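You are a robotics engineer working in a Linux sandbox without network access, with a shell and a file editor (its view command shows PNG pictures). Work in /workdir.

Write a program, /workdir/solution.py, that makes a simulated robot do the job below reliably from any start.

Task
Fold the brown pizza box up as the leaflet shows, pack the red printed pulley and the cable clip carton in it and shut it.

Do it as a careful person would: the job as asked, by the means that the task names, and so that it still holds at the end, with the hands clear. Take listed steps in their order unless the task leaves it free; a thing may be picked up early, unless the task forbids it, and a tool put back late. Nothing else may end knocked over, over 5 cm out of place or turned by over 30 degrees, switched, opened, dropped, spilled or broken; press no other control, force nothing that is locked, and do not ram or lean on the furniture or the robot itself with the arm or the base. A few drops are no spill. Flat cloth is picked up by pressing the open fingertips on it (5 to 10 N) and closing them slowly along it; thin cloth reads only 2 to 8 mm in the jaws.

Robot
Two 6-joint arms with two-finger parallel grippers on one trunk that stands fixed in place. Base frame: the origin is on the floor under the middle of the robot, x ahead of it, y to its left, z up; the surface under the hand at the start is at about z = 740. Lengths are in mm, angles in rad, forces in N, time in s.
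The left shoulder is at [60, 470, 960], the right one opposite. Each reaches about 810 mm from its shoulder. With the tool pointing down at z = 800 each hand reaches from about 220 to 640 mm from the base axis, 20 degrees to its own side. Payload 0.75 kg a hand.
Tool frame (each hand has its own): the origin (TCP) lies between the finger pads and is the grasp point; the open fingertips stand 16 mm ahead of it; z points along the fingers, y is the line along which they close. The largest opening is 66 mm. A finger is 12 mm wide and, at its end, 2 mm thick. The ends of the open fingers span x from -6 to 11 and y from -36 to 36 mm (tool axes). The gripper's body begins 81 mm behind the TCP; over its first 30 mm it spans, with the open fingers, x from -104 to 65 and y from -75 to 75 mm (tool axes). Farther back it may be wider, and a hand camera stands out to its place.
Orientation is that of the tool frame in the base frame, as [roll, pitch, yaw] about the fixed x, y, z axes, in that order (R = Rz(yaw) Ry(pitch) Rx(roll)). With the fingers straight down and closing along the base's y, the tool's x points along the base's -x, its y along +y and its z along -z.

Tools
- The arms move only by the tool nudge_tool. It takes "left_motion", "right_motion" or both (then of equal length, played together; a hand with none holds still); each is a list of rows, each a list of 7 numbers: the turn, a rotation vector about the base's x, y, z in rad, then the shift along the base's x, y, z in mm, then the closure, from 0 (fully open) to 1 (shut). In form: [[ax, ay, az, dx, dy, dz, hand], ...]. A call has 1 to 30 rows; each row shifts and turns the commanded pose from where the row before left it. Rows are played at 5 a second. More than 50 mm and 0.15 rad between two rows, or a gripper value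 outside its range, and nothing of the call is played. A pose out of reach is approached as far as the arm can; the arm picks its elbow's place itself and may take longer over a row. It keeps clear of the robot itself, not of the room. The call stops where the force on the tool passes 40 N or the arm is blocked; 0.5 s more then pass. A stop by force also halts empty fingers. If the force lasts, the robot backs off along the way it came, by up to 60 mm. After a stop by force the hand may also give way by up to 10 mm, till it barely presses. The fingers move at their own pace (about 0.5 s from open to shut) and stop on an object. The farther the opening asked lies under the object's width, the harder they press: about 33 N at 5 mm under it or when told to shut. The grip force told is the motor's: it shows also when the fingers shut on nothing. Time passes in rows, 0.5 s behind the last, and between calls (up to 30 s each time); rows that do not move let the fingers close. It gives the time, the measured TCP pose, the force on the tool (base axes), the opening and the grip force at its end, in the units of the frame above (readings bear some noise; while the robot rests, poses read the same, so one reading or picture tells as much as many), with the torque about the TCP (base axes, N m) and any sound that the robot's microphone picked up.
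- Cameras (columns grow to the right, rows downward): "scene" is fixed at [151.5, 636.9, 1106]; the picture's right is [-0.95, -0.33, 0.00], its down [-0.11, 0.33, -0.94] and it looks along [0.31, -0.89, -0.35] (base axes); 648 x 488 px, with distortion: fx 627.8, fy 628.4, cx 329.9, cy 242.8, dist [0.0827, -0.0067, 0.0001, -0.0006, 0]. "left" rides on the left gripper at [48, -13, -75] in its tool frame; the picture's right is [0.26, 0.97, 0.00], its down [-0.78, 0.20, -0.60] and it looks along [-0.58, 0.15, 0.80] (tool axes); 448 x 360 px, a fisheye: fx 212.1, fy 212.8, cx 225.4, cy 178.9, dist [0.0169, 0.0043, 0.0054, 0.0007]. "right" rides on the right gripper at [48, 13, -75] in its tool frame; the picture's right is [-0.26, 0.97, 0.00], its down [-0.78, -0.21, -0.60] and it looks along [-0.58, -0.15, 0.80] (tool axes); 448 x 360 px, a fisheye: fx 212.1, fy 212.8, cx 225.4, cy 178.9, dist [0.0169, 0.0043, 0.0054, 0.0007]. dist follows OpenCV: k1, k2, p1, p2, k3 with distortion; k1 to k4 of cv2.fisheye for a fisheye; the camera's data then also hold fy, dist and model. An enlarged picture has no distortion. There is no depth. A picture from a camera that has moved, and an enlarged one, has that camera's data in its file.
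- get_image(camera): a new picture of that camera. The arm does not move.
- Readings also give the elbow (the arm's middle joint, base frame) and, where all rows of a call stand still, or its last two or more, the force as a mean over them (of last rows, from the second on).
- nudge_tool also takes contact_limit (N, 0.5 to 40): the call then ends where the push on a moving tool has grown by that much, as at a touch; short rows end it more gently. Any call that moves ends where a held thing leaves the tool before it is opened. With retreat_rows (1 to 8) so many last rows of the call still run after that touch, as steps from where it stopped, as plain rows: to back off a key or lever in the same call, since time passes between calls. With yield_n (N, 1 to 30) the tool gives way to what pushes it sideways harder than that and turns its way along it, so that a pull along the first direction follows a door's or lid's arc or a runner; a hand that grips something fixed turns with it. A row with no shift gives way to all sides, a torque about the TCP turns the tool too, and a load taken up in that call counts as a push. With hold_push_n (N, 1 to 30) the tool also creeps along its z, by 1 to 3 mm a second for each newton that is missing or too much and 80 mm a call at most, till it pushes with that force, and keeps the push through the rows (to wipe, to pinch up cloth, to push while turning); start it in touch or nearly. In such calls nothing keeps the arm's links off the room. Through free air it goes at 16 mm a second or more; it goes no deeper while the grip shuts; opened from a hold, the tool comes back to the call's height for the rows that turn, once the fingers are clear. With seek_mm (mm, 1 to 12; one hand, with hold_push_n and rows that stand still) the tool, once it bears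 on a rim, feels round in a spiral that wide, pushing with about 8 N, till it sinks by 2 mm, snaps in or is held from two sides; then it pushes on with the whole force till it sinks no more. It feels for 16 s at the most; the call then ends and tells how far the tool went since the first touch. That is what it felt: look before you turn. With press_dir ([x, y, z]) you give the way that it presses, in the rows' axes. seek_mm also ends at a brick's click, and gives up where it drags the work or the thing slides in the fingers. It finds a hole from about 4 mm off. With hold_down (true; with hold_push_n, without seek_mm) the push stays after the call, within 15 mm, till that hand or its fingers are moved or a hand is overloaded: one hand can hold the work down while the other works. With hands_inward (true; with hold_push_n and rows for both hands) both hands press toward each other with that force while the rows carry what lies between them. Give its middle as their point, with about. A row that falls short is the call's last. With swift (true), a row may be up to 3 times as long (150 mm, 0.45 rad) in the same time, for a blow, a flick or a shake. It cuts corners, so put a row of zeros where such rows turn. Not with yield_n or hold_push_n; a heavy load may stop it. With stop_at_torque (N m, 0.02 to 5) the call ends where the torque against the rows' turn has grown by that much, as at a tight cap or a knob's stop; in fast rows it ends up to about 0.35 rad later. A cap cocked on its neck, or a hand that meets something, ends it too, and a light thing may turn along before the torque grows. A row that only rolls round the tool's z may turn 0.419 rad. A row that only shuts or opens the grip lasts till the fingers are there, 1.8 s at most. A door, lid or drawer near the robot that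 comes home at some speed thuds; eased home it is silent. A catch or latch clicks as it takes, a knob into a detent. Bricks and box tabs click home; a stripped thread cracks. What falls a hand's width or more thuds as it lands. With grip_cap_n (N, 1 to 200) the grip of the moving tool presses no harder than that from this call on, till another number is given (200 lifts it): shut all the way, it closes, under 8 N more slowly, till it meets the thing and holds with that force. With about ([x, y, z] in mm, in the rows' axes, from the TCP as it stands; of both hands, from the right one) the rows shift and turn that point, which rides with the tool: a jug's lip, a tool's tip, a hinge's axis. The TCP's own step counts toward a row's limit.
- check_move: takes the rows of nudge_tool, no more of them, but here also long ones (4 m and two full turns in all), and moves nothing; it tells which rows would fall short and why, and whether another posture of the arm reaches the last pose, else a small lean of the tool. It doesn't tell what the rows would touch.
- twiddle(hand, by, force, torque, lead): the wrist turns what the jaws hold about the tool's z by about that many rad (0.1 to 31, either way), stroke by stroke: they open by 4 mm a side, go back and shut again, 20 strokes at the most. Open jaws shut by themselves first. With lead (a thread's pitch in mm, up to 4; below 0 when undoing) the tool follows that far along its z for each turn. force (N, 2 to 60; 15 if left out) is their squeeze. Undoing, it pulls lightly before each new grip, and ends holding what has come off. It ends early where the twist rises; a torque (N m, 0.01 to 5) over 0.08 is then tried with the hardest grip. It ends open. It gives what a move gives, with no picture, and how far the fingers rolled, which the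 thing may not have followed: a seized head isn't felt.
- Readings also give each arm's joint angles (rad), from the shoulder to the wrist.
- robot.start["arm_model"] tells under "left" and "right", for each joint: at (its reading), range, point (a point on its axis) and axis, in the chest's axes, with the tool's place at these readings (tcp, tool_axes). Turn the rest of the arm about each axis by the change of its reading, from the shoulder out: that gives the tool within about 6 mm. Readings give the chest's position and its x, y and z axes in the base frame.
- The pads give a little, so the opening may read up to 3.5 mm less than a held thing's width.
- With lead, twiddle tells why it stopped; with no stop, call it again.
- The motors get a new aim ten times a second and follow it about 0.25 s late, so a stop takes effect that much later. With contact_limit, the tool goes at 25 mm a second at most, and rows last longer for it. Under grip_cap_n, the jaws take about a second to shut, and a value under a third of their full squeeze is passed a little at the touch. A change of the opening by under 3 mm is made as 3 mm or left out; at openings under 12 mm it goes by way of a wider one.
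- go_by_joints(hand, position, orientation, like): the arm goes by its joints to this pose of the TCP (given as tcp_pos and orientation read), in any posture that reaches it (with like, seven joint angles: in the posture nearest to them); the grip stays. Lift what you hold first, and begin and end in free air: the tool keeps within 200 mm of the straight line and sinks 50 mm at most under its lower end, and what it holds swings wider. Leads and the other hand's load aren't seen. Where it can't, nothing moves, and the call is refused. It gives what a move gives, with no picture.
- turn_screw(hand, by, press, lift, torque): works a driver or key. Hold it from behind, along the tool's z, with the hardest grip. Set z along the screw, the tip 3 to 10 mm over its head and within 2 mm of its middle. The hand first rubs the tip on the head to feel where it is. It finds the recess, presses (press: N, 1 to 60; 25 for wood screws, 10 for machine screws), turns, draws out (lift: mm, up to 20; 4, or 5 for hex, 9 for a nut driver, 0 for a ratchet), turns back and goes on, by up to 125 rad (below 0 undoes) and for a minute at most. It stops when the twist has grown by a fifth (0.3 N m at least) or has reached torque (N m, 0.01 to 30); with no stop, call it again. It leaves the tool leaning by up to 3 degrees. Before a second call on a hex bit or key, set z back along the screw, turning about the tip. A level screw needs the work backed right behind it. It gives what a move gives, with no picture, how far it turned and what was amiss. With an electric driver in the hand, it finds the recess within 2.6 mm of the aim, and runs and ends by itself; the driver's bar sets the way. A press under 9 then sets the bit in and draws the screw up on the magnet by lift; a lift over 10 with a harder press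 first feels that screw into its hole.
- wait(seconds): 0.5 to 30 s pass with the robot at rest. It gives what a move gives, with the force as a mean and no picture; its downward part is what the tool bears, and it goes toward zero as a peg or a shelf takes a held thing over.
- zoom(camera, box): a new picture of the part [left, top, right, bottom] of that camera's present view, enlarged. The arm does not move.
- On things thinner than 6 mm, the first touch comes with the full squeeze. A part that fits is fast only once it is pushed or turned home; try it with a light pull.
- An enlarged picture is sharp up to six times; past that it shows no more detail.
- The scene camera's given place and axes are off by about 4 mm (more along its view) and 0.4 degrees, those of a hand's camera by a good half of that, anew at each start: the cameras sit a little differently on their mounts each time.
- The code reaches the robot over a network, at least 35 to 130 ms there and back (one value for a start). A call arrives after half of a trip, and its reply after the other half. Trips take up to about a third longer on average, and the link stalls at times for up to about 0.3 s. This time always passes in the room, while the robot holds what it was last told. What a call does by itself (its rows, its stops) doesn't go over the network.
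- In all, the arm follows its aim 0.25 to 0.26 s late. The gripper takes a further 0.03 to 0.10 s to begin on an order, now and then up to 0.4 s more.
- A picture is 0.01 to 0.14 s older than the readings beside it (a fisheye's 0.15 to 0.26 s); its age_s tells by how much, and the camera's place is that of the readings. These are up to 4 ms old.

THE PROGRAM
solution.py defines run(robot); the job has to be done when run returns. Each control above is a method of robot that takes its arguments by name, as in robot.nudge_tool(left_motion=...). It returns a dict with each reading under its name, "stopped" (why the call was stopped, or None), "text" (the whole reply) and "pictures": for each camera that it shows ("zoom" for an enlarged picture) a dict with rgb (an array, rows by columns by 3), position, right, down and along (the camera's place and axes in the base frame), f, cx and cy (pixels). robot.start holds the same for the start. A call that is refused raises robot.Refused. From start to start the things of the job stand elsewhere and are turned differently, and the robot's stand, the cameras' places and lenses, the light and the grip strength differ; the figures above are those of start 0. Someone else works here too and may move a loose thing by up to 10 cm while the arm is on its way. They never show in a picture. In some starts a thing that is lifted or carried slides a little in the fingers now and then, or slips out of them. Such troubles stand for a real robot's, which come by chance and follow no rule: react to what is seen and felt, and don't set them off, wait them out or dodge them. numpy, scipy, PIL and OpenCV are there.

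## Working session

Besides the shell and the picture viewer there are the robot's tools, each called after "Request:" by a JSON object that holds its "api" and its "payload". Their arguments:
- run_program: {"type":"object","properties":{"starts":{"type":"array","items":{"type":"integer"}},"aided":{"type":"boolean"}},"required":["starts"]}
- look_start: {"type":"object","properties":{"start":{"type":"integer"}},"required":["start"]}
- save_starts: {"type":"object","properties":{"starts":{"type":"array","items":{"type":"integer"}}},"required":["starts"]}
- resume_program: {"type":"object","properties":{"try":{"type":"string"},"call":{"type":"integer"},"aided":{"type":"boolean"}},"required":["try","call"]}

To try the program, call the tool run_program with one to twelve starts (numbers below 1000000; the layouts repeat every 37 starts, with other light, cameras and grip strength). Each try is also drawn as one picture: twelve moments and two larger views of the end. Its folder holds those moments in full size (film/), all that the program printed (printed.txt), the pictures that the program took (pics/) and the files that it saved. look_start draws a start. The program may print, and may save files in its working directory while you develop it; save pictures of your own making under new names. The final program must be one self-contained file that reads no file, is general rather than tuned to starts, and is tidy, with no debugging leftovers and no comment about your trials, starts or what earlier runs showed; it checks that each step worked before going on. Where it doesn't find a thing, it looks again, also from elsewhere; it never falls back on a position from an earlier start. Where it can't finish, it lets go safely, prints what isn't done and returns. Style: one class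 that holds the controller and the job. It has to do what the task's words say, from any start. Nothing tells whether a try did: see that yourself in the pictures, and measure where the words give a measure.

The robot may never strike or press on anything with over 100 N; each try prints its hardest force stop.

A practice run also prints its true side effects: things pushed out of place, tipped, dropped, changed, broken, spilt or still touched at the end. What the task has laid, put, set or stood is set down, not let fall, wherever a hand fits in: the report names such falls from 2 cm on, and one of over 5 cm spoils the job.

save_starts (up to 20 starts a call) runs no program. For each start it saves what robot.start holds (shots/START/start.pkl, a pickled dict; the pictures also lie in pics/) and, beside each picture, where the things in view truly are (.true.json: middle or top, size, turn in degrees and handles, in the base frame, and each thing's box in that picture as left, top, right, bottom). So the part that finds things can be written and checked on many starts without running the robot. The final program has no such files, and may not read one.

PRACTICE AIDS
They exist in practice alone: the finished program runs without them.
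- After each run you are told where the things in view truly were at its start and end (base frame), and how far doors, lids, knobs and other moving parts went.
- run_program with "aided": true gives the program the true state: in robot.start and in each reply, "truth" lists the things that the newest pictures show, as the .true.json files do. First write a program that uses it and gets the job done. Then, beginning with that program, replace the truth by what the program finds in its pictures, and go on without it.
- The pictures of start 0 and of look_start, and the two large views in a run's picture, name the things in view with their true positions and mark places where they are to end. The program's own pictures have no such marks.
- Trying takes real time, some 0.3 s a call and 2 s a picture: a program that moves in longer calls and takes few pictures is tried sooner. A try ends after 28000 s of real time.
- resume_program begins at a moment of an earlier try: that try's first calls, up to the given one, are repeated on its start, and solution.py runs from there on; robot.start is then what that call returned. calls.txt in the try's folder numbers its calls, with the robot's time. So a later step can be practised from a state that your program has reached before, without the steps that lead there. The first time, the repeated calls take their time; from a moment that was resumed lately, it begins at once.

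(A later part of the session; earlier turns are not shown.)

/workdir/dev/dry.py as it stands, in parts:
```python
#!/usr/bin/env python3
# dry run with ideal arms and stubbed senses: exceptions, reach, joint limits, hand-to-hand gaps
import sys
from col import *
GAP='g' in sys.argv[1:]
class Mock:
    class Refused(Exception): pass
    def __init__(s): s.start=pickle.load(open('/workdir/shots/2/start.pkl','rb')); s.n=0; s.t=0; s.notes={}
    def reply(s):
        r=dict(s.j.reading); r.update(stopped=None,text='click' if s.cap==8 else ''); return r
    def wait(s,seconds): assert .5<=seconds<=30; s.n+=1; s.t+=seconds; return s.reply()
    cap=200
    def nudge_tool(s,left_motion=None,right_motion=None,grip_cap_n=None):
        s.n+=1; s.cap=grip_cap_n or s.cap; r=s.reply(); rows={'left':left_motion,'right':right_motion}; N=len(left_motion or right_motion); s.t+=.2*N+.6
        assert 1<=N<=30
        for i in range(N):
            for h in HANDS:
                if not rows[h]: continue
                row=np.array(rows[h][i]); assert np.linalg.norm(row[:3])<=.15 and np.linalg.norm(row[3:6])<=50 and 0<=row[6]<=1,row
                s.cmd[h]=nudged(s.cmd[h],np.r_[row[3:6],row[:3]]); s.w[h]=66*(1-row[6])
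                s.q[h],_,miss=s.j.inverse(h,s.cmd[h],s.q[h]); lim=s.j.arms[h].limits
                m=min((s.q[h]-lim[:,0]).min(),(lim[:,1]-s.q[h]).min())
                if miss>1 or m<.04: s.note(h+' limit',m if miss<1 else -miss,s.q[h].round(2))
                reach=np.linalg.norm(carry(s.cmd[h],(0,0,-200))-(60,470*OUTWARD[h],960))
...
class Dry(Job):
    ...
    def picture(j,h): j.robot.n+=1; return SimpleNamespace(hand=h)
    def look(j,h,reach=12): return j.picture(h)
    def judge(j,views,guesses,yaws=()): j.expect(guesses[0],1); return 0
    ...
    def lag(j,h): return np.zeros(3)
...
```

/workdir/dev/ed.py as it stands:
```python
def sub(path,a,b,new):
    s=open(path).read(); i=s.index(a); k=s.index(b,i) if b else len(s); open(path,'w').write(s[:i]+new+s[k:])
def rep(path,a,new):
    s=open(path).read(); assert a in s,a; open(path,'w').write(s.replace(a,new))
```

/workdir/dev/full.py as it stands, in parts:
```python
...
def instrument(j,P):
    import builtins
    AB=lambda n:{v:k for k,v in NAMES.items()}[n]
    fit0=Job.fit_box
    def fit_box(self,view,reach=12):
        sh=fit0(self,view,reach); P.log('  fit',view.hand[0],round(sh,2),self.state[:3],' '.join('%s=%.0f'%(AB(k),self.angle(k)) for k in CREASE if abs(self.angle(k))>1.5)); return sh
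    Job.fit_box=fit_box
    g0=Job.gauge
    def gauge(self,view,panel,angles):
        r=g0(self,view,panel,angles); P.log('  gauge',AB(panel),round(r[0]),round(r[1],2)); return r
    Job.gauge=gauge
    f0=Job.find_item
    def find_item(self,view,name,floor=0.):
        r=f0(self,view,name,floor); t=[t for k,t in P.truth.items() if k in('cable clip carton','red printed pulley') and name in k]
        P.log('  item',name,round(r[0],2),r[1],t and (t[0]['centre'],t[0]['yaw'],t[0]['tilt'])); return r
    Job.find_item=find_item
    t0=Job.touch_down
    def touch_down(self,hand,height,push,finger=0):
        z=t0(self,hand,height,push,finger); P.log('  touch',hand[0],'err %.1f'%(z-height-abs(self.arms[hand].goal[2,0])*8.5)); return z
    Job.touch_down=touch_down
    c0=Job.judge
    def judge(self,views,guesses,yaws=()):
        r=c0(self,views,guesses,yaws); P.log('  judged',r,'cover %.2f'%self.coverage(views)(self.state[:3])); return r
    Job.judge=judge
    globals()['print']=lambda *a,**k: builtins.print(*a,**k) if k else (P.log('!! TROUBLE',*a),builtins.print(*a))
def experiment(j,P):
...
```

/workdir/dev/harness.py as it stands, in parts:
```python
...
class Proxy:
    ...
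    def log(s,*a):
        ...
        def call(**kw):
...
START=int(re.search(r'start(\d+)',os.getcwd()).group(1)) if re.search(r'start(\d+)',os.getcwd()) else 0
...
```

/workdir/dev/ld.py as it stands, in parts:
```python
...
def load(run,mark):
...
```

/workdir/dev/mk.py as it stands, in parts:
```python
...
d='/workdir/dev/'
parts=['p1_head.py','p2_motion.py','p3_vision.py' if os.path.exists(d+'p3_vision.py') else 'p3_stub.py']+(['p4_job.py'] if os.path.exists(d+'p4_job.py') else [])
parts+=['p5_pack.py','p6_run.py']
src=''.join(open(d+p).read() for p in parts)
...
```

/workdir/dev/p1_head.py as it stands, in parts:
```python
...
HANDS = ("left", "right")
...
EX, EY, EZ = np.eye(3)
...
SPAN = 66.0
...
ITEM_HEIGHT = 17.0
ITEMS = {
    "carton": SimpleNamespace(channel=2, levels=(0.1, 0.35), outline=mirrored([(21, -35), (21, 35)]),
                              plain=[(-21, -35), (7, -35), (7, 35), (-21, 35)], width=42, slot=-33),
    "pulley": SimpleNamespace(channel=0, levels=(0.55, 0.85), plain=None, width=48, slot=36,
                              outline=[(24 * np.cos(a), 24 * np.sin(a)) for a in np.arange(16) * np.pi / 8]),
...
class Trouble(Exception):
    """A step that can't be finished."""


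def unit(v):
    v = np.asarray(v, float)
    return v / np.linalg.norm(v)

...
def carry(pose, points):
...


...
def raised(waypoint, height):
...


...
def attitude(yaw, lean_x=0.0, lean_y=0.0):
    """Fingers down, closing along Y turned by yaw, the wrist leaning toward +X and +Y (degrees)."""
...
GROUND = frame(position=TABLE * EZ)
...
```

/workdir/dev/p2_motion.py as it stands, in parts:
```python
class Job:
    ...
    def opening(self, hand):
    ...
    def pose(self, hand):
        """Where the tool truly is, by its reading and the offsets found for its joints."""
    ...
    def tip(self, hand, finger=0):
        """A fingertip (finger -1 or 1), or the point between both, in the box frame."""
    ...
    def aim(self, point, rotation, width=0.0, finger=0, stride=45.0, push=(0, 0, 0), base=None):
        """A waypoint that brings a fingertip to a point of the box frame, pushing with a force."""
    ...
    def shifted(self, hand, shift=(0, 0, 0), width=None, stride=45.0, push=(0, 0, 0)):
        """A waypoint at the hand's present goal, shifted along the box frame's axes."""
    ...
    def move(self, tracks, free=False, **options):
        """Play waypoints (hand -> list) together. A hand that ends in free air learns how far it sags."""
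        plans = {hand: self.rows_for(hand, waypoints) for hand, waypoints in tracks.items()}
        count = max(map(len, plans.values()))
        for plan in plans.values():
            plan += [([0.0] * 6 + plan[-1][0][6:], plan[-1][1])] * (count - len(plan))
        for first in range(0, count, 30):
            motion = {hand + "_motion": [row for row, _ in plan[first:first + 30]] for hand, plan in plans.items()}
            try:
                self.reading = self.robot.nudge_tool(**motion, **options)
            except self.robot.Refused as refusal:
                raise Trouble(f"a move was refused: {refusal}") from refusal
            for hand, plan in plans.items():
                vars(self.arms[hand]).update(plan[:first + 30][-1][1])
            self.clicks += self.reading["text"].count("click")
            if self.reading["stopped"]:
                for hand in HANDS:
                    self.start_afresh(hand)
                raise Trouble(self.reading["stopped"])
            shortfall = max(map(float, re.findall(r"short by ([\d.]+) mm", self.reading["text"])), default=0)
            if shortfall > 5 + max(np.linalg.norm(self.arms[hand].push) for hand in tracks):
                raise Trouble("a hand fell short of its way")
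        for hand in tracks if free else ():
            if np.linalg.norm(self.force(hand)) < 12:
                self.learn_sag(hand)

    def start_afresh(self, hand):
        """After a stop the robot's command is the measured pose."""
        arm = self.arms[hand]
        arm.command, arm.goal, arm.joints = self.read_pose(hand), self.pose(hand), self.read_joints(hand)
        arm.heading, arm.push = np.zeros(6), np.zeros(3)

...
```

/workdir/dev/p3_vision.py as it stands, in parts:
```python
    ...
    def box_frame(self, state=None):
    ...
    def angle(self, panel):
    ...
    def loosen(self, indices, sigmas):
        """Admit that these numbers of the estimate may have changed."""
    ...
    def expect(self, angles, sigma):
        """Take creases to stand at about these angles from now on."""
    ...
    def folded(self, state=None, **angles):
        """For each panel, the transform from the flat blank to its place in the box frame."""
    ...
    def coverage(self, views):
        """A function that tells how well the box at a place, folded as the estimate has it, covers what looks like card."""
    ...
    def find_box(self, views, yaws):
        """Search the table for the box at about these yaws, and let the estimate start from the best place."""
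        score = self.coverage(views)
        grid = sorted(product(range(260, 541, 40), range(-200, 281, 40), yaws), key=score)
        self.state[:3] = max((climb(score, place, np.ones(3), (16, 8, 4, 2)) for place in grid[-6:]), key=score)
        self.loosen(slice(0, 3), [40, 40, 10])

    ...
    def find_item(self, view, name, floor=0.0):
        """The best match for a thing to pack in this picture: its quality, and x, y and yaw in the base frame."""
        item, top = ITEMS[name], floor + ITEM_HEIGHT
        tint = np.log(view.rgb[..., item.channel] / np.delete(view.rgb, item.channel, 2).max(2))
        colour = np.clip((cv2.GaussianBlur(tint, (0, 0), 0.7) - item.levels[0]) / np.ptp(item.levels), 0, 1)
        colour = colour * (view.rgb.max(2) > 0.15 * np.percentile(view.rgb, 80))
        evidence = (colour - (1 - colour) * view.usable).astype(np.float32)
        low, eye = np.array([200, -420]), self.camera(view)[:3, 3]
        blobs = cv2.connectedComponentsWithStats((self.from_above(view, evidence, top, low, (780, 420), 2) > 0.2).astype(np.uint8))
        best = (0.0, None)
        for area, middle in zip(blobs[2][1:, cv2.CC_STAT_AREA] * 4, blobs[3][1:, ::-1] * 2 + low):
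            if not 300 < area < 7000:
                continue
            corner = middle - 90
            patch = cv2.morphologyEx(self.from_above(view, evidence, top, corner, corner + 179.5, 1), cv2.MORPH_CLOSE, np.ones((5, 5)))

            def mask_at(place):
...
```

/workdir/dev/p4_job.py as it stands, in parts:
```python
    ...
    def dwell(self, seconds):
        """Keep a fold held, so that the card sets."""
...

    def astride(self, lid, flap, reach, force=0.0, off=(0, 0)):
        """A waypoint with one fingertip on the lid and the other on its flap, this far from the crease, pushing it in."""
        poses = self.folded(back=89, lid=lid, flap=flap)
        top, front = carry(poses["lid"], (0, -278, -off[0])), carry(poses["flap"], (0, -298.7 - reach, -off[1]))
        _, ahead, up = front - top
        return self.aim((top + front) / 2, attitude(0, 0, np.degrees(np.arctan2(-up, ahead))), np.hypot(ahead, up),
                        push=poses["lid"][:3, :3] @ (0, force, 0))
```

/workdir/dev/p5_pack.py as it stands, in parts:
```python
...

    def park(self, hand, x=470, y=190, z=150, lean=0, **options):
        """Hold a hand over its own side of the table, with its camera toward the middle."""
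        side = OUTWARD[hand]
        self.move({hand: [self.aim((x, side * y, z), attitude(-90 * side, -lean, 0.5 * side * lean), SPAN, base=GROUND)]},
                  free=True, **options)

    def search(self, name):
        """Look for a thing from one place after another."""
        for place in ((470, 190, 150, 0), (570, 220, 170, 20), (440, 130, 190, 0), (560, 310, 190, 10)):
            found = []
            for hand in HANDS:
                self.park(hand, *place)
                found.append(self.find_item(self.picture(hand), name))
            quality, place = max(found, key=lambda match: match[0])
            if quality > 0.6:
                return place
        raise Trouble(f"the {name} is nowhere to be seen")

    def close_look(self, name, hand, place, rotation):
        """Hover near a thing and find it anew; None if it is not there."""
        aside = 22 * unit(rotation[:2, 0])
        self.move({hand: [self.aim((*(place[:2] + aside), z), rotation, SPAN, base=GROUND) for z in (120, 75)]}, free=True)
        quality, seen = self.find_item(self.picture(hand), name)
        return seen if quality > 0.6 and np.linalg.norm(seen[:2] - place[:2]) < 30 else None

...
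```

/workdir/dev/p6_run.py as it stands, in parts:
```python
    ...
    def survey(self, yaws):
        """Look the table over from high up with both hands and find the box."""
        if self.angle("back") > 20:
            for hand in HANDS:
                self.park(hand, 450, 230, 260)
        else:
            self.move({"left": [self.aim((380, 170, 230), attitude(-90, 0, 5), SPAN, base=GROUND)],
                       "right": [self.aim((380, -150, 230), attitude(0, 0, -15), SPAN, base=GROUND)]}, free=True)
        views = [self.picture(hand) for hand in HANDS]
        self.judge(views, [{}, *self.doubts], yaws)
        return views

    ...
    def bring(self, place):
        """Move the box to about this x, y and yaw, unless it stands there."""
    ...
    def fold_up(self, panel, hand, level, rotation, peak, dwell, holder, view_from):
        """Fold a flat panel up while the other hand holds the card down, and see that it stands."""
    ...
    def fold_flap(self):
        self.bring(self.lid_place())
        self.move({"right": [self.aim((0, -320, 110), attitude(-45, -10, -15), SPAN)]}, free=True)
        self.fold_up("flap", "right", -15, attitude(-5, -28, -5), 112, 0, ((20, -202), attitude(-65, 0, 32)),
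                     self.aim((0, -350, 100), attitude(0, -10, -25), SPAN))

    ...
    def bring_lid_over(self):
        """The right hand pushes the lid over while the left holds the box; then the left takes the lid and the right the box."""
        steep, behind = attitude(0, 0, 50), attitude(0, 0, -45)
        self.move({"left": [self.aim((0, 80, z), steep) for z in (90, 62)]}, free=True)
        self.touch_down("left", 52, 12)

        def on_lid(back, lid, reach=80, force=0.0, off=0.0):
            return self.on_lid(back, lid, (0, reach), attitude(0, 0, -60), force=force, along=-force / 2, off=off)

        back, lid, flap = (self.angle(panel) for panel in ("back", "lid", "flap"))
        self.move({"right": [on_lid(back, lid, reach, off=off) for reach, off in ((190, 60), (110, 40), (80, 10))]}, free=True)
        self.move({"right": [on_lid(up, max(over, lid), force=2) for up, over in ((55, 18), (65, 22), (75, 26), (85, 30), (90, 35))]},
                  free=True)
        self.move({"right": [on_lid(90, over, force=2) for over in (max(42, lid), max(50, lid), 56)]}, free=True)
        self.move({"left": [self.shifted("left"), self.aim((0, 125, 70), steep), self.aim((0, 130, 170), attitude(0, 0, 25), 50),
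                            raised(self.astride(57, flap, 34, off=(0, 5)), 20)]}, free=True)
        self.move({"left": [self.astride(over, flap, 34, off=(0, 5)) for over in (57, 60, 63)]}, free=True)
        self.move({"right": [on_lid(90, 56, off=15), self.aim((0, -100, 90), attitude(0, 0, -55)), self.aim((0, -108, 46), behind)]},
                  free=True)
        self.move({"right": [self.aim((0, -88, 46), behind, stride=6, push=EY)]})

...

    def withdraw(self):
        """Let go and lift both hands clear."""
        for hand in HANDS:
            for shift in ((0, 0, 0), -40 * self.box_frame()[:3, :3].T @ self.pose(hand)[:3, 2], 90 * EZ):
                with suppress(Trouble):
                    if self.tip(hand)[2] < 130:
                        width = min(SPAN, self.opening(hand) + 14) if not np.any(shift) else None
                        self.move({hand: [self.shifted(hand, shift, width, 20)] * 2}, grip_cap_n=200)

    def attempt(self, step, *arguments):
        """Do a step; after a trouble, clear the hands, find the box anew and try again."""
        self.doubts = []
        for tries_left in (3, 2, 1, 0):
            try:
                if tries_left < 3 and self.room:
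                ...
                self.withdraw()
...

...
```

View /tmp/m.png

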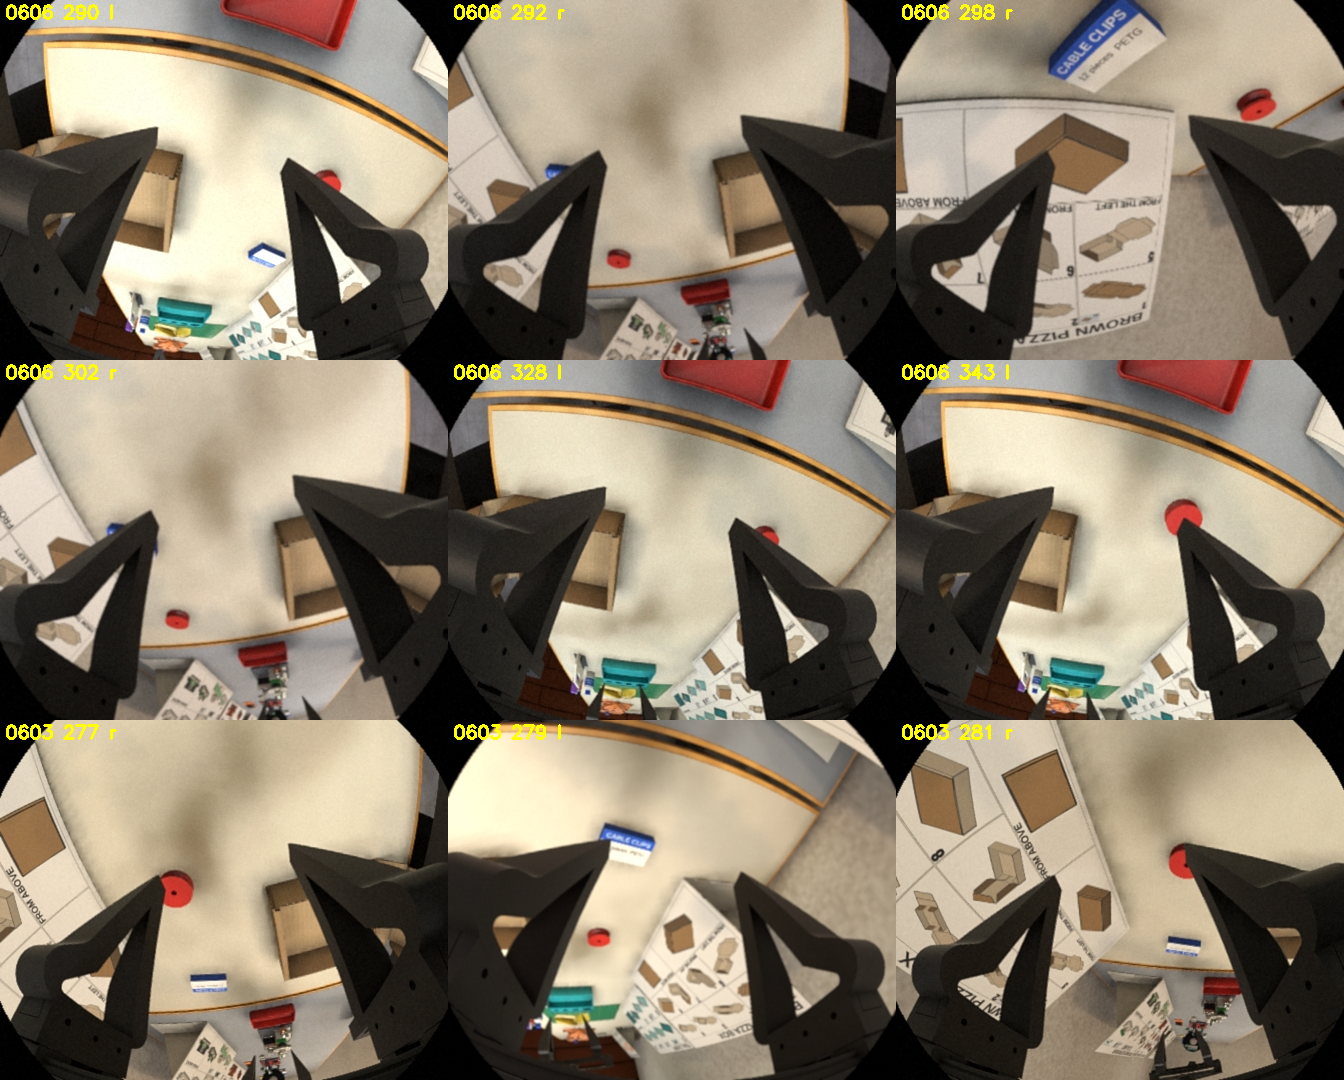

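```bash
cd /workdir/dev; grep -A1 -E "^#(328|343) pic" ../runs/060_start6/log.txt | grep item; python3 - <<'E'
from ed import *
rep('p3_vision.py','''        tint = np.log(view.rgb[..., item.channel] / np.delete(view.rgb, item.channel, 2).max(2))
''','''        bright = view.rgb.mean(2)
        balanced = view.rgb / np.median(view.rgb[bright >= np.percentile(bright, 65)], 0)
        tint = np.log(balanced[..., item.channel] / np.delete(balanced, item.channel, 2).max(2))
''')
rep('p3_vision.py','colour = colour * (view.rgb.max(2) > 0.15 * np.percentile(view.rgb, 80))','colour = colour * (balanced.max(2) > 0.2)')
rep('p1_head.py','levels=(0.1, 0.35)','levels=(0.2, 0.36)')
rep('p1_head.py','levels=(0.55, 0.85)','levels=(0.55, 0.85)')
E
python3 t16.py 060
```

```text
  item pulley 0.58 [534.4 286.    0. ] ([646.0, 85.0, 748.0], 87.0, 0)
  item pulley 0.56 [543. 287.   0.] ([570.0, 118.0, 748.0], 88.0, 0)
_start1 c315:0.36 c317:0.84 c319:0.82 c325:0.87 c327:0.87 c335:0.67(28) p338:0.75 p340:0.17 p342:0.90 p349:0.91 p351:0.91 p359:0.61
_start2 c279:0.90 c281:0.77(12) c283:0.89 c289:0.87 c291:0.91 c293:0.90 c295:0.80 c297:0.82(33) c299:0.88 c307:0.61 p310:0.74(19) p312:0.08 p314:0.92 p322:0.89 p324:0.90 p332:0.52
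_start3 c275:0.53 c277:0.65 c279:0.65(14) c281:0.56(17) c283:0.80 c285:0.65 c287:0.87 c293:0.85 c295:0.84 c303:0.90(25) p306:0.69(13) p308:0.69 p310:0.88 p316:0.87 p318:0.89 p326:0.60
_start5 c293:0.82 c295:0.28 c297:0.80 c303:0.82 c305:0.85 c313:0.71(30) p316:0.78 p318:0.68 p320:0.85 p326:0.86 p328:0.85 p336:0.60
_start6 c290:0.53(21) c292:0.15 c294:0.61(16) c296:0.88(17) c298:0.61 c300:0.56(23) c302:0.09(14) c304:0.58 c306:0.88(17) c308:0.63 c315:0.74 c317:0.81 c325:0.85 p328:0.53(228) p330:0.62 p332:0.75 p341:0.73 p343:0.51(168) p345:0.62 p347:0.81 p355:0.78 p357:0.80 p365:0.76
_start7 c286:0.69(13) c288:0.00(999) c290:0.88 c296:0.86 c298:0.86 c306:0.61 p309:0.56 p311:0.58 p313:0.83(12) p320:0.79(13) p322:0.85 p330:0.64
_start8 c274:0.77 c276:0.74 c278:0.88 c284:0.79 c286:0.78 c288:0.81 c290:0.62 c292:0.42 c294:0.78 c296:0.89 c298:0.78 c300:0.75 c302:0.81 c304:0.65 c306:0.44 c308:0.78 c310:0.88 c312:0.76 c314:0.76 c316:0.81 c318:0.78 c320:0.77 c322:0.81
_start9 c276:0.78 c278:0.13 c280:0.89 c286:0.88 c288:0.88 c296:0.59(32) p299:0.74 p301:0.76(12) p303:0.91 p310:0.92 p312:0.92 p320:0.42(287)
```

```bash
cd /workdir/dev; python3 - <<'E'
from ed import *
rep('p3_vision.py','''        bright = view.rgb.mean(2)
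        balanced = view.rgb / np.median(view.rgb[bright >= np.percentile(bright, 65)], 0)
''','''        balanced = view.rgb / np.median(view.rgb[view.rgb[..., 2] >= np.percentile(view.rgb[..., 2], 85)], 0)
''')
rep('p3_vision.py','low, (780, 420), 2)','low, (780, self.room.left), 2)')
rep('p1_head.py','levels=(0.55, 0.85)','levels=(0.5, 0.8)')
E
python3 t16.py 060; grep -h "== room" ../runs/060*/log.txt
```

```text
_start1 c315:0.36 c317:0.82 c319:0.81 c325:0.87 c327:0.87 c335:0.66(29) p338:0.77 p340:0.19 p342:0.91 p349:0.92 p351:0.92 p359:0.77
_start2 c279:0.89 c281:0.75 c283:0.89 c289:0.87 c291:0.90 c293:0.90 c295:0.78 c297:0.88 c299:0.88 c307:0.61 p310:0.77(18) p312:0.09 p314:0.93 p322:0.90 p324:0.91 p332:0.63
_start3 c275:0.54 c277:0.59 c279:0.65(14) c281:0.51(16) c283:0.80 c285:0.64 c287:0.87 c293:0.85 c295:0.83 c303:0.89 p306:0.71(13) p308:0.71 p310:0.89 p316:0.88 p318:0.90 p326:0.72
_start5 c293:0.82 c295:0.28 c297:0.79 c303:0.81 c305:0.85 c313:0.71 p316:0.79 p318:0.70 p320:0.85 p326:0.86 p328:0.85 p336:0.72
_start6 c290:0.49(21) c292:0.15 c294:0.59(16) c296:0.87(17) c298:0.59 c300:0.55(22) c302:0.00(999) c304:0.55 c306:0.87(17) c308:0.62 c315:0.73 c317:0.80 c325:0.84 p328:0.13(13) p330:0.64 p332:0.77 p341:0.76 p343:0.52 p345:0.65 p347:0.82 p355:0.79 p357:0.81 p365:0.80
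_start7 c286:0.64(14) c288:0.00(999) c290:0.88 c296:0.85 c298:0.85 c306:0.61(12) p309:0.60 p311:0.62 p313:0.85(12) p320:0.80(13) p322:0.86 p330:0.75
_start8 c274:0.77 c276:0.73 c278:0.88 c284:0.78 c286:0.77 c288:0.79 c290:0.62 c292:0.42 c294:0.78 c296:0.87 c298:0.75 c300:0.75 c302:0.80 c304:0.65 c306:0.45 c308:0.77 c310:0.87 c312:0.75 c314:0.76 c316:0.80 c318:0.77 c320:0.76 c322:0.79
_start9 c276:0.79 c278:0.12(12) c280:0.89 c286:0.86 c288:0.87 c296:0.58(14) p299:0.76 p301:0.78(12) p303:0.92 p310:0.93 p312:0.93 p320:0.57
== room namespace(near=np.int64(200), left=np.int64(206), right=np.int64(-472))
== room namespace(near=np.int64(230), left=np.int64(300), right=np.int64(-374))
== room namespace(near=np.int64(200), left=np.int64(252), right=np.int64(-418))
== room namespace(near=np.int64(200), left=np.int64(254), right=np.int64(-420))
== room namespace(near=np.int64(238), left=np.int64(202), right=np.int64(-478))
== room namespace(near=np.int64(200), left=np.int64(392), right=np.int64(-278))
== room namespace(near=np.int64(200), left=np.int64(254), right=np.int64(-416))
== room namespace(near=np.int64(200), left=np.int64(212), right=np.int64(-462))
```

```bash
cd /workdir; ./cl 060_start5 366 388 170; echo;  ./cl 060_start2 440 454 170
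```

```text
#366 616s L[0 62 112] lag[0 2 -4] F[4 -3 -2] w50 R[-3 -84 46] lag[-3 4 -0] F[-3 -2 2] w0 box[375 67 741] 0 FL=75
#367 617s L[-1 57 109] lag[-1 -2 -4] F[3 -2 -1] w50 R[-3 -84 46] lag[-3 4 -0] F[-3 -3 2] w0 box[374 65 741] 0 LID=62 FL=89
#368 618s L[-1 52 107] lag[-1 -4 -4] F[0 0 4] w46 R[-3 -84 45] lag[-3 4 -1] F[0 -1 0] w0 LID=58 FL=101
#369 620s L[-3 48 105] lag[-3 -4 -3] F[1 0 0] w42 R[-6 -82 46] lag[-6 6 -0] F[1 0 0] w0 box[374 67 741] 0 FL=111 !! stopped in row 2 (left hand): the held thing left the 
!! TROUBLE shut_lid : stopped in row 2 (left hand): the held thing left the tool; the commanded pose is now the measured one
#370 621s L[0 49 106] lag[2 1 1] F[2 -3 -2] w56 LID=55 FL=65
#371 622s L[0 78 135] lag[2 30 30] F[4 -2 -2] w56 box[374 87 741] 0 BW=89 LID=50
#372 623s R[-6 -82 45] lag[0 0 -0] F[-1 1 -2] w14
#373 624s R[-4 -108 74] lag[3 -26 28] F[3 3 -4] w14
#374 626s R[-2 -108 165] lag[4 3 91] F[1 1 -3] w14
#375 629s L[72 168 263] lag[72 75 136] F[0 1 -2] w66 box[375 92 742] 0 BW=52 LID=31
#376 633s R[80 -288 260] lag[82 -163 101] F[0 2 -2] w66 box[387 -231 786] 90 t31 BW=50
#377 pic left box[388 -231 786] 90 t31
#378 pic right t31
 fit l 0.24 [390 -234 -91]
 fit r 0.46 [390 -234 -91]
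 fit l 0.4 [388 -240 89] BW=88 LID=92 FL=88
 fit r 0.35 [388 -240 89]
 fit l 0.35 [396 -236 -1] LID=80 FL=85
 fit r 0.32 [396 -236 -1]
 fit l 0.61 [344 -251 -129] BW=66 LID=67 FL=52
 fit r 0.0 [344 -251 -129]
 fit l 0.62 [340 -258 -130] BW=63 LID=56 FL=48
 fit r 0.0 [340 -258 -130]
 judged 4 cover 0.31
#379 638s R[-29 100 202] lag[70 44 -60] F[-3 3 -1] w66 box[437 -168 762] 0 t13 LID=28
!! TROUBLE shut_lid : the left hand can't reach [432 19 955]
#380 639s L[-446 -225 263] lag[-1 3 3] F[0 7 2] w66 t13
#381 642s R[-95 67 260] lag[-70 -47 62] F[6 -2 -2] w66 box[386 -231 786] 91 t31 LID=33
#382 pic left box[386 -232 786] 91 t31
#383 pic right t31
 fit l 0.26 [308 -236 -96]
 fit r 0.25 [308 -236 -96]
 fit l 0.38 [388 -242 -92] BW=88 LID=92 FL=88
 fit r 0.42 [388 -242 -92]
 fit l 0.45 [386 -246 -90] LID=80 FL=85
 fit r 0.33 [386 -246 -90]
 fit l 0.32 [364 -238 -94] BW=51 LID=52 FL=55
 fit r 0.51 [364 -238 -94]
 fit l 0.26 [352 -238 -94] FL=30
 fit r 0.42 [352 -238 -94]
!! TROUBLE shut_lid : the box does not look as expected
#384 645s L[-446 -226 261] lag[0 1 1] F[0 7 2] w66 box[387 -232 786] 91 t31
#385 646s R[-95 68 256] lag[-3 2 -4] F[-5 1 0] w66 box[388 -233 784] 91 t30 BW=52
#386 pic left t29
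#387 pic right t29
 fit l 0.31 [312 -238 -94] BW=63 LID=56 FL=48
 fit r 0.27 [312 -238 -94]
 fit l 0.45 [390 -244 -90] BW=88 LID=92 FL=88
 fit r 0.43 [390 -244 -90]
 fit l 0.45 [388 -244 -94] LID=80 FL=85
 fit r 0.35 [388 -244 -94]
 fit l 0.41 [364 -244 -94] BW=51 LID=52 FL=55
 fit r 0.67 [397 -250 -90] BW=42 LID=42
 fit l 0.35 [364 -246 -94] BW=51 LID=52 FL=30
 fit r 0.62 [397 -249 -90] BW=45 LID=46
 judged 3 cover 0.53
#388 651s R[53 35 200] lag[84 -15 -62] F[0 5 -2] w66 box[437 -169 762] -1 t12 BW=50 LID=29
!! TROUBLE shut_lid : the left hand can't reach [462 28 950]
 ~~~~~~~~~^^^^^^^
 File "solution.py", line 1273, in attempt
 return step(*arguments)
 File "solution.py", line 1231, in shut_lid
 self.bring((380, 60, 0))
 ~~~~~~~~~~^^^^^^^^^^^^^^
 File "solution.py", line 1007, in bring
 self.slide_box(np.array(place, float))
 ~~~~~~~~~~~~~~^^^^^^^^^^^^^^^^^^^^^^^^
 File "solution.py", line 857, in slide_box
 self.move({"left": [self.aim((0, 83, z), grip, 40) for z in (100, 62)]}, free=True)
 ~~~~~~~~~^^^^^^^^^^^^^^^^^^^^^^^^^^^^^^^^^^^^^^^^^^^^^^^^^^^^^^^^^^^^^^^^^^^^^^^^^^
 File "solution.py", line 311, in move
 plans = {hand: self.rows_for(hand, waypoints) for hand, waypoints in tracks.items()}
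 ~~~~~~~~~~~~~^^^^^^^^^^^^^^^^^
 File "solution.py", line 296, in rows_for
 raise Trouble(f"the {hand} hand can't reach {pose[:3, 3].round()}")
<run_path>.Trouble: the left hand can't reach [462 28 950]

!! TROUBLE EXC Trouble("the left hand can't reach [462 28 950]")

#440 742s L[-6 56 78] lag[-6 1 -9] F[0 1 2] w30 R[-5 -82 46] lag[-5 6 -0] F[-2 -3 1] w0 LID=71 FL=131
#441 743s L[-5 60 68] lag[-4 1 -8] F[-1 3 -2] w30 R[-5 -82 46] lag[-5 6 -0] F[-2 -2 2] w0 LID=76 FL=128
#442 746s L[-1 74 70] lag[-1 1 8] F[-3 3 2] w40 R[-3 -84 46] lag[-3 4 -0] F[-2 -2 1] w0 box[383 73 741] 1 LID=82 FL=94
#443 748s L[-1 71 54] lag[-1 -2 -15] F[0 0 2] w30 nBE=92 fBE=92 BW=88 LID=91 FL=89
#444 754s L[-2 72 53] lag[-1 2 -1] F[0 0 2] w30 R[-3 -84 46] lag[-2 4 -0] F[-2 -2 2] w0 box[383 74 741] 1
#445 757s L[0 169 202] lag[0 106 146] F[5 -3 -0] w66 R[1 -230 120] lag[1 -142 74] F[5 2 -2] w66 box[382 74 741] 1
#446 pic left
#447 pic right
 fit l 0.97 [378 69 0] BW=90 LID=93 FL=88
 fit r 0.52 [378 69 0]
 fit l 0.97 [378 69 1] LID=86 FL=85
 fit r 0.79 [379 68 1]
 fit l 0.8 [379 69 0] BW=51 LID=52 FL=55
 fit r 0.57 [380 71 0] BW=70 LID=38 FL=50
 fit l 0.87 [379 69 0] BW=55 LID=56 FL=31
 fit r 0.62 [380 71 0] BW=74 LID=41 FL=22
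 judged 1 cover 0.70
!! TROUBLE shut_lid : the lid is not shut
#448 759s R[-5 -237 120] lag[-1 0 -0] F[4 2 -2] w66
#449 760s R[-4 -266 149] lag[0 -29 29] F[4 2 -2] w66
#450 763s L[74 159 259] lag[68 -15 60] F[-6 3 -3] w66
#451 767s R[70 -300 260] lag[71 -20 116] F[-5 -2 -2] w66
#452 pic left
#453 pic right
 fit l 0.72 [380 80 91] BW=92 LID=84 FL=83
 fit r 0.8 [380 73 90]
 fit l 0.74 [379 74 91] LID=79 FL=88
 fit r 0.79 [378 71 90] fBE=94
 fit l 0.75 [380 73 91] FL=85
 fit r 0.79 [378 71 90]
 fit l 0.76 [376 74 -89] BW=51 LID=52 FL=55
 fit r 0.65 [376 69 -89] BW=54
 fit l 0.76 [376 74 -89] BW=51 FL=30
 fit r 0.7 [376 69 -89] BW=54
 judged 2 cover 0.50
#454 772s R[-374 -54 198] lag[-84 11 -64] F[1 -5 -0] w66
!! TROUBLE shut_lid : the left hand can't reach [326 102 888]
 ~~~~~~~~~^^^^^^^
 File "solution.py", line 1273, in attempt
 return step(*arguments)
 File "solution.py", line 1231, in shut_lid
 self.bring((380, 60, 0))
 ~~~~~~~~~~^^^^^^^^^^^^^^
 File "solution.py", line 1007, in bring
 self.slide_box(np.array(place, float))
 ~~~~~~~~~~~~~~^^^^^^^^^^^^^^^^^^^^^^^^
 File "solution.py", line 857, in slide_box
 self.move({"left": [self.aim((0, 83, z), grip, 40) for z in (100, 62)]}, free=True)
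 ~~~~~~~~~^^^^^^^^^^^^^^^^^^^^^^^^^^^^^^^^^^^^^^^^^^^^^^^^^^^^^^^^^^^^^^^^^^^^^^^^^^
 File "solution.py", line 311, in move
 plans = {hand: self.rows_for(hand, waypoints) for hand, waypoints in tracks.items()}
 ~~~~~~~~~~~~~^^^^^^^^^^^^^^^^^
 File "solution.py", line 296, in rows_for
 raise Trouble(f"the {hand} hand can't reach {pose[:3, 3].round()}")
<run_path>.Trouble: the left hand can't reach [326 102 888]

!! TROUBLE EXC Trouble("the left hand can't reach [326 102 888]")
```

```bash
cd /workdir/dev; python3 - <<'E'
from ed import *
rep('p1_head.py','''    """A step that can't be finished."""
''','''    """A step that can't be finished."""


class Slip(Trouble):
    """Something has left the fingers."""
''')
rep('p1_head.py','width=42, slot=-33','width=42, slot=-46')
rep('p1_head.py','width=48, slot=36','width=48, slot=14')
rep('p2_motion.py','raise Trouble(self.reading["stopped"])','raise (Slip if "left the tool" in self.reading["stopped"] else Trouble)(self.reading["stopped"])')
rep('p2_motion.py','''    def start_afresh(self, hand):''','''    def press_on(self, tracks):
        """Move to single waypoints even if card slides out from between the fingers, which ends a call."""
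        for _ in range(3):
            with suppress(Slip):
                return self.move(tracks)
        return self.move(tracks)

    def start_afresh(self, hand):''')
rep('p3_vision.py','''        score = self.coverage(views)
        grid =''','''        covered = self.coverage(views)

        def score(place):
            return covered(place) if min(yaws) - 15 < place[2] < max(yaws) + 15 else -np.inf

        grid =''')
# packing views
rep('p5_pack.py','x=470, y=190, z=150, lean=0, **options):','x=510, y=190, z=160, lean=20):')
rep('p5_pack.py','''attitude(-90 * side, -lean, 0.5 * side * lean), SPAN, base=GROUND)]},
                  free=True, **options)''','''attitude(-90 * side, -lean, 0.5 * side * lean), SPAN, base=GROUND)]}, free=True)''')
rep('p5_pack.py','((470, 190, 150, 0), (570, 220, 170, 20), (440, 130, 190, 0), (560, 310, 190, 10))','((), (570, 220, 170, 25), (440, 140, 190, 6), (360, 140, 190, 6), (540, 310, 190, 10))')
rep('p5_pack.py','''            if quality > 0.6:
                return place''','''            if quality > 0.5:
                return place''')
sub('p5_pack.py','        aside = 22','        quality, seen','''        hover = self.aim(rotation @ (22, 0, -60) + (*place[:2], ITEM_HEIGHT), rotation, SPAN, base=GROUND)
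        self.move({hand: [raised(hover, 45), hover]}, free=True)
''')
rep('p5_pack.py','quality > 0.6 and np.linalg.norm(seen[:2] - place[:2]) < 30','quality > 0.55 and np.linalg.norm(seen[:2] - place[:2]) < 40')
rep('p6_run.py','self.park(hand, 450, 230, 260)','self.park(hand, 450, 230, 260, 0)')
rep('p6_run.py','''        self.move({"right": [self.aim((0, -320, 110), attitude(-45, -10, -15), SPAN)]}, free=True)
        self.fold_up("flap", "right", -15, attitude(-5, -28, -5), 112, 0, ((20, -202), attitude(-65, 0, 32)),
                     self.aim((0, -350, 100), attitude(0, -10, -25), SPAN))''','''        view_from = self.aim((-10, -335, 120), attitude(-60, -5, -25), SPAN)
        self.move({"right": [view_from]}, free=True)
        self.fold_up("flap", "right", -15, attitude(-5, -28, -5), 112, 0, ((20, -202), attitude(-65, 0, 32)), view_from)''')
sub('p6_run.py','''        self.move({"left": [self.shifted("left"), self.aim((0, 125, 70), steep)''','    def withdraw','''        self.move({"left": [self.shifted("left"), self.aim((0, 125, 70), steep), self.aim((0, 125, 165), attitude(0, 0, 25), SPAN)]},
                  free=True)
        self.expect({"back": 90, "lid": 56}, 3)
        self.expect({"flap": flap}, 6)
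        self.loosen(slice(0, 3), [2, 6, 1])
        self.look("left")
        lid, flap = self.angle("back") + self.angle("lid") - 89, self.angle("flap")
        self.move({"left": [raised(self.astride(lid, flap, off=4), z) for z in (25, 8)]}, free=True)
        self.move({"left": [self.astride(over, flap, off=4) for over in np.linspace(lid, max(lid + 4, 64), 3)]}, free=True)
        self.move({"right": [on_lid(90, 56, off=15), self.aim((0, -100, 90), attitude(0, 0, -55)), self.aim((0, -108, 46), behind)]},
                  free=True)
        self.move({"right": [self.aim((0, -88, 46), behind, stride=6, push=EY)]})

    def tuck_flap(self):
        """Bend the flap well in, then lower the lid till the flap's edge is behind the front wall."""
        def play(*stages):
            for lid, flap, reach, force in stages:
                self.press_on({"left": [self.astride(lid, flap, reach, force)],
                               "right": [self.aim((0, -88, 46), attitude(0, 0, -45), push=(1 + force) * EY)]})
                if self.opening("left") > self.arms["left"].width + 7:
                    raise Trouble("a finger has slid off the flap")

        play((64, 70, 30, 1), (64, 83, 30, 2), (64, 96, 30, 3), (64, 108, 30, 3.5))
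        for extra in (0, 6, 12):
            play((65, 116 + extra, 30, 3.5), (70.5, 116 + extra, 30, 3.5), (75.5, 114 + extra, 28, 3.5), (79.5, 108 + extra, 26, 3))
            if self.lag("left")[2] < 5:
                return
        raise Trouble("the flap does not go in")

    def on_top(self, lid, lean, width, push=1.0):
        """A waypoint at which the finger nearer to the back wall presses on the lid's free end."""
        point = carry(self.folded(back=89, lid=lid)["lid"], (0, -278, 0))
        return self.aim(point, attitude(0, 0, lean), width, -1, 6, -push * EZ)

    def shut_lid(self):
        behind = attitude(0, 0, -45)
        if self.angle("back") + self.angle("lid") < 150:
            self.bring((380, 60, 0))
            self.move({"left": [self.aim((0, 90, 130), attitude(0, 0, 25), SPAN)],
                       "right": [self.aim((-40, -290, 150), behind, SPAN)]}, free=True)
            self.look("right")
            self.look("left")
            self.doubts = [{"back": back, "lid": lid, "flap": flap}
                           for back, lid, flap in ((88, 92, 88), (88, 84, 85), (51, 35, 68), (51, 52, 55))]
            self.bring_lid_over()
            self.tuck_flap()
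            for stage in ((80, 40, 35), (82, 20, 43), (84, 0, 40)):
                self.press_on({"left": [self.on_top(*stage)], "right": [self.aim((0, -88, 46), behind, push=2 * EY)]})
        else:
            self.move({"left": [raised(self.on_top(84, 0, 30, 0), z) for z in (60, 0)]}, free=True)
        self.press_on({"left": [self.on_top(87, 0, 30, 2)]})
        self.move({"left": [self.on_top(90, 0, 30, 2.5)] * 3})
        height = self.tip("left", -1)[2]
        self.dwell(6)
        self.move({"left": [self.shifted("left", (0, 0, z), stride=stride) for z, stride in ((8, 4), (60, 45))]
                   + [self.aim((0, 170, 200), attitude(0, 0, 25), SPAN)],
                   "right": [self.shifted("right", (0, -25, 5)), self.aim((0, -230, 120), behind, SPAN)]}, free=True)
        self.loosen(slice(0, 3), [4, 6, 2])
        if self.judge([self.picture(hand) for hand in HANDS], self.doubts) > 1 or height > 58:
            raise Trouble("the lid is not shut")

''')
sub('p4_job.py','    def astride',None,'''    def astride(self, lid, flap, reach=30, force=0.0, off=0.0):
        """A waypoint with one fingertip on the lid and the other on its flap, this far from the crease, pushing it in."""
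        poses = self.folded(back=89, lid=lid, flap=flap)
        top, front = carry(poses["lid"], (0, -278, 0)), carry(poses["flap"], (0, -298.7 - reach, -off))
        _, ahead, up = front - top
        return self.aim((top + front) / 2, attitude(0, 0, np.degrees(np.arctan2(-up, ahead))), np.hypot(ahead, up),
                        push=poses["lid"][:3, :3] @ (0, force, 0))
''')
sub('p6_run.py','    def withdraw','    def attempt','''    def withdraw(self):
        """Stop pushing, let go, and draw each hand back along its own axis."""
        with suppress(Trouble):
            self.move({hand: [self.shifted(hand)] * 2 for hand in HANDS})
        for hand in reversed(HANDS):
            with suppress(Trouble):
                self.move({hand: [self.shifted(hand, width=min(SPAN, self.opening(hand) + 14))] * 3}, grip_cap_n=200)
            for _ in range(5):
                if self.tip(hand)[2] < 160:
                    with suppress(Trouble):
                        self.move({hand: [self.shifted(hand, -50 * self.box_frame()[:3, :3].T @ self.pose(hand)[:3, 2], stride=17)]})

''')
# mk.py: several resumes
open('mk.py','w').write('''#!/usr/bin/env python3
# usage: mk.py experiment.py [run_prefix[,run_prefix..] mark]
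import sys,pickle,base64,os,glob
d='/workdir/dev/'
parts=['p1_head.py','p2_motion.py','p3_vision.py','p4_job.py','p5_pack.py','p6_run.py']
src=''.join(open(d+p).read() for p in parts)
res={}
if len(sys.argv)>2:
    for pre in sys.argv[2].split(','):
        for f in sorted(glob.glob('/workdir/runs/'+pre+'*/states.pkl')):
            S=pickle.load(open(f,'rb'))
            if sys.argv[3] not in S: continue
            n,b=S[sys.argv[3]]; name=f.split('/')[-2]
            res[int(name.split('start')[1].split('_')[0])]=(n,base64.b64encode(b).decode(),int(sys.argv[3][1:]) if sys.argv[3][1:].isdigit() else 0); print('resume',name,'call',n)
src+='\\nRESUMES=%r\\nCALL_LIMIT=400\\nSIM_LIMIT=700\\n'%(res,)+open(d+'harness.py').read()+'RESUME=RESUMES.get(START) if len(RESUMES)!=1 else list(RESUMES.values())[0]\\n'+''.join('%s=%s\\n'%(k,os.environ[k]) for k in('LAST','DBG','TRIES') if k in os.environ)+open(d+sys.argv[1]).read()
compile(src,'s','exec'); open('/workdir/solution.py','w').write(src)
''')
rep('full.py','''    globals()['print']=''','''    if globals().get('DBG'):
        p0=Job.press_on
        def press_on(self,tracks):
            p0(self,tracks); self.picture('left')
        Job.press_on=press_on
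    globals()['print']=''')
E
grep -n "def on_lid\|def against" p4_job.py; python3 dry.py; python3 dry.py g | head -12; DBG=1 ./mk.py full.py 060_start6,060_start9,060_start2 s13
```

```text
190:    def on_lid(self, back, lid, point, rotation, width=0.0, side=0, force=0.0, along=0.0, off=0.0):
196:    def against(self, panel, point, rotation, width=0.0, side=0, force=0.0, off=0.0, stride=45.0, **angles):
(387, 10, 13) calls 307 time 500
(439, 204, -7) calls 307 time 500
(337, -21, -7) calls 307 time 498
(424, -28, 40) calls 307 time 503
(387, 10, 13) calls 307 time 500
    fold_wall/fold_up/crack gap 10 ('finger', 'cam')
    fold_wall/fold_up/bend gap 7 ('finger', 'cam')
    fold_back_ears/fold_ears/sweep_ear gap 19 ('bracket', 'cam')
    fold_front gap 18 ('finger', 'cam')
    fold_wing/fold_up/crack gap 3 ('bracket', 'cam')
    fold_wing/fold_up/let_go gap 18 ('bracket', 'cam')
    fold_wing/fold_up/bend gap 9 ('bracket', 'cam')
    fold_flap/fold_up/crack gap 12 ('rail', 'finger')
    fold_flap/fold_up/bend gap 17 ('rail', 'finger')
(439, 204, -7) calls 307 time 500
    fold_wall/fold_up/crack gap 10 ('finger', 'cam')
resume 060_start6 call 366
resume 060_start9 call 321
resume 060_start2 call 333
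```

Request:
{"api": "resume_program", "payload": {"try": "060_start6", "call": 366, "aided": true}}

```text
start 6: the program ran to its end; ended at 644 s after 51 calls; force stops 0; side effects: none; picture: runs/061_start6/film.png
truly, at the start (base frame, mm): brown pizza box middle [424.0, -28.0, 741.0], turned -159.0 degrees; red printed pulley middle [646.0, 85.0, 748.0], turned 87.0 degrees; brown pizza box inside top [425.0, -29.0, 743.0], turned -159.0 degrees; cable clip carton middle [628.0, -110.0, 748.0], turned 156.0 degrees; brown pizza box right back ear middle [366.0, -169.0, 741.0], turned to 0.0 degrees (shut 90.0, open 0.0); brown pizza box right lid wing middle [415.0, -268.0, 741.0], turned to 0.0 degrees (shut 90.0, open 0.0); brown pizza box back wall middle [465.0, -131.0, 741.0], turned to -0.0 degrees (shut 90.0, open 0.0); brown pizza box lid middle [503.0, -230.0, 741.0], turned to 0.0 degrees (shut 90.0, open 0.0); brown pizza box right side middle [325.0, -66.0, 741.0], turned to 0.0 degrees (shut 90.0, open 0.0); clogged drive shaft middle [505.0, 670.0, 779.0], turned -90.0 degrees; orange shaft holder middle [505.0, 670.0, 747.0], turned -90.0 degrees; brown pizza box lid flap middle [540.0, -325.0, 741.0], turned to 0.0 degrees (shut 90.0, open 0.0); big white gear middle [490.0, 500.0, 808.0], turned -90.0 degrees; green bearing cover middle [490.0, 500.0, 791.0], turned -90.0 degrees; brown pizza box left lid wing middle [594.0, -198.0, 741.0], turned to 0.0 degrees (shut 90.0, open 0.0); brown pizza box left back ear middle [563.0, -92.0, 741.0], turned to 0.0 degrees (shut 90.0, open 0.0)
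truly, at the end (base frame, mm): brown pizza box inside top [382.0, 73.0, 743.0], turned 180.0 degrees; brown pizza box wall top middle [382.0, 158.0, 791.0], turned to 81.4 degrees (shut 90.0, open 0.0); brown pizza box back wall middle [382.0, -13.0, 766.0], turned to 87.5 degrees (shut 90.0, open 0.0); brown pizza box front wall middle [382.0, 161.0, 766.0], turned to 89.5 degrees (shut 90.0, open 0.0); brown pizza box inner wall middle [382.0, 154.0, 767.0], turned to 97.7 degrees (shut 90.0, open 0.0); brown pizza box lid flap middle [382.0, 150.0, 769.0], turned to 86.6 degrees (shut 90.0, open 0.0); brown pizza box lid middle [382.0, 68.0, 790.0], turned to 93.1 degrees (shut 90.0, open 0.0); red scrap tray middle [505.0, 295.0, 754.0], turned -90.0 degrees; brown pizza box left side middle [464.0, 74.0, 766.0], turned to 89.3 degrees (shut 90.0, open 0.0); brown pizza box right lid wing middle [309.0, 71.0, 771.0], turned to 102.4 degrees (shut 90.0, open 0.0); brown pizza box right side middle [301.0, 75.0, 766.0], turned to 89.7 degrees (shut 90.0, open 0.0); black thumb nut middle [490.0, 438.0, 804.0], turned -90.0 degrees; big white gear middle [490.0, 500.0, 808.0], turned -90.0 degrees; green bearing cover middle [490.0, 500.0, 791.0], turned -90.0 degrees; new drive shaft middle [490.0, 500.0, 790.0], turned -90.0 degrees; white carrying handle middle [325.0, -545.0, 790.0], turned 0.0 degrees
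truly, parts that move: brown pizza box right back ear turns from 90 (shut) to 0 (open) degrees: 0 at the start, -9.3 to 159.1 on the way, 89.4 at the end; brown pizza box right lid wing turns from 90 (shut) to 0 (open) degrees: 0 at the start, 0 to 172 on the way, 102.4 at the end; brown pizza box back wall turns from 90 (shut) to 0 (open) degrees: -0 at the start, -0.3 to 90.7 on the way, 87.5 at the end; brown pizza box lid turns from 90 (shut) to 0 (open) degrees: 0 at the start, -1.3 to 93.1 on the way, 93.1 at the end; brown pizza box right side turns from 90 (shut) to 0 (open) degrees: 0 at the start, 0 to 139 on the way, 89.7 at the end; brown pizza box lid flap turns from 90 (shut) to 0 (open) degrees: 0 at the start, -0.3 to 135.5 on the way, 86.6 at the end; brown pizza box left lid wing turns from 90 (shut) to 0 (open) degrees: 0 at the start, 0 to 172 on the way, 102.1 at the end; brown pizza box left back ear turns from 90 (shut) to 0 (open) degrees: 0 at the start, -4.1 to 158.3 on the way, 89.6 at the end
```

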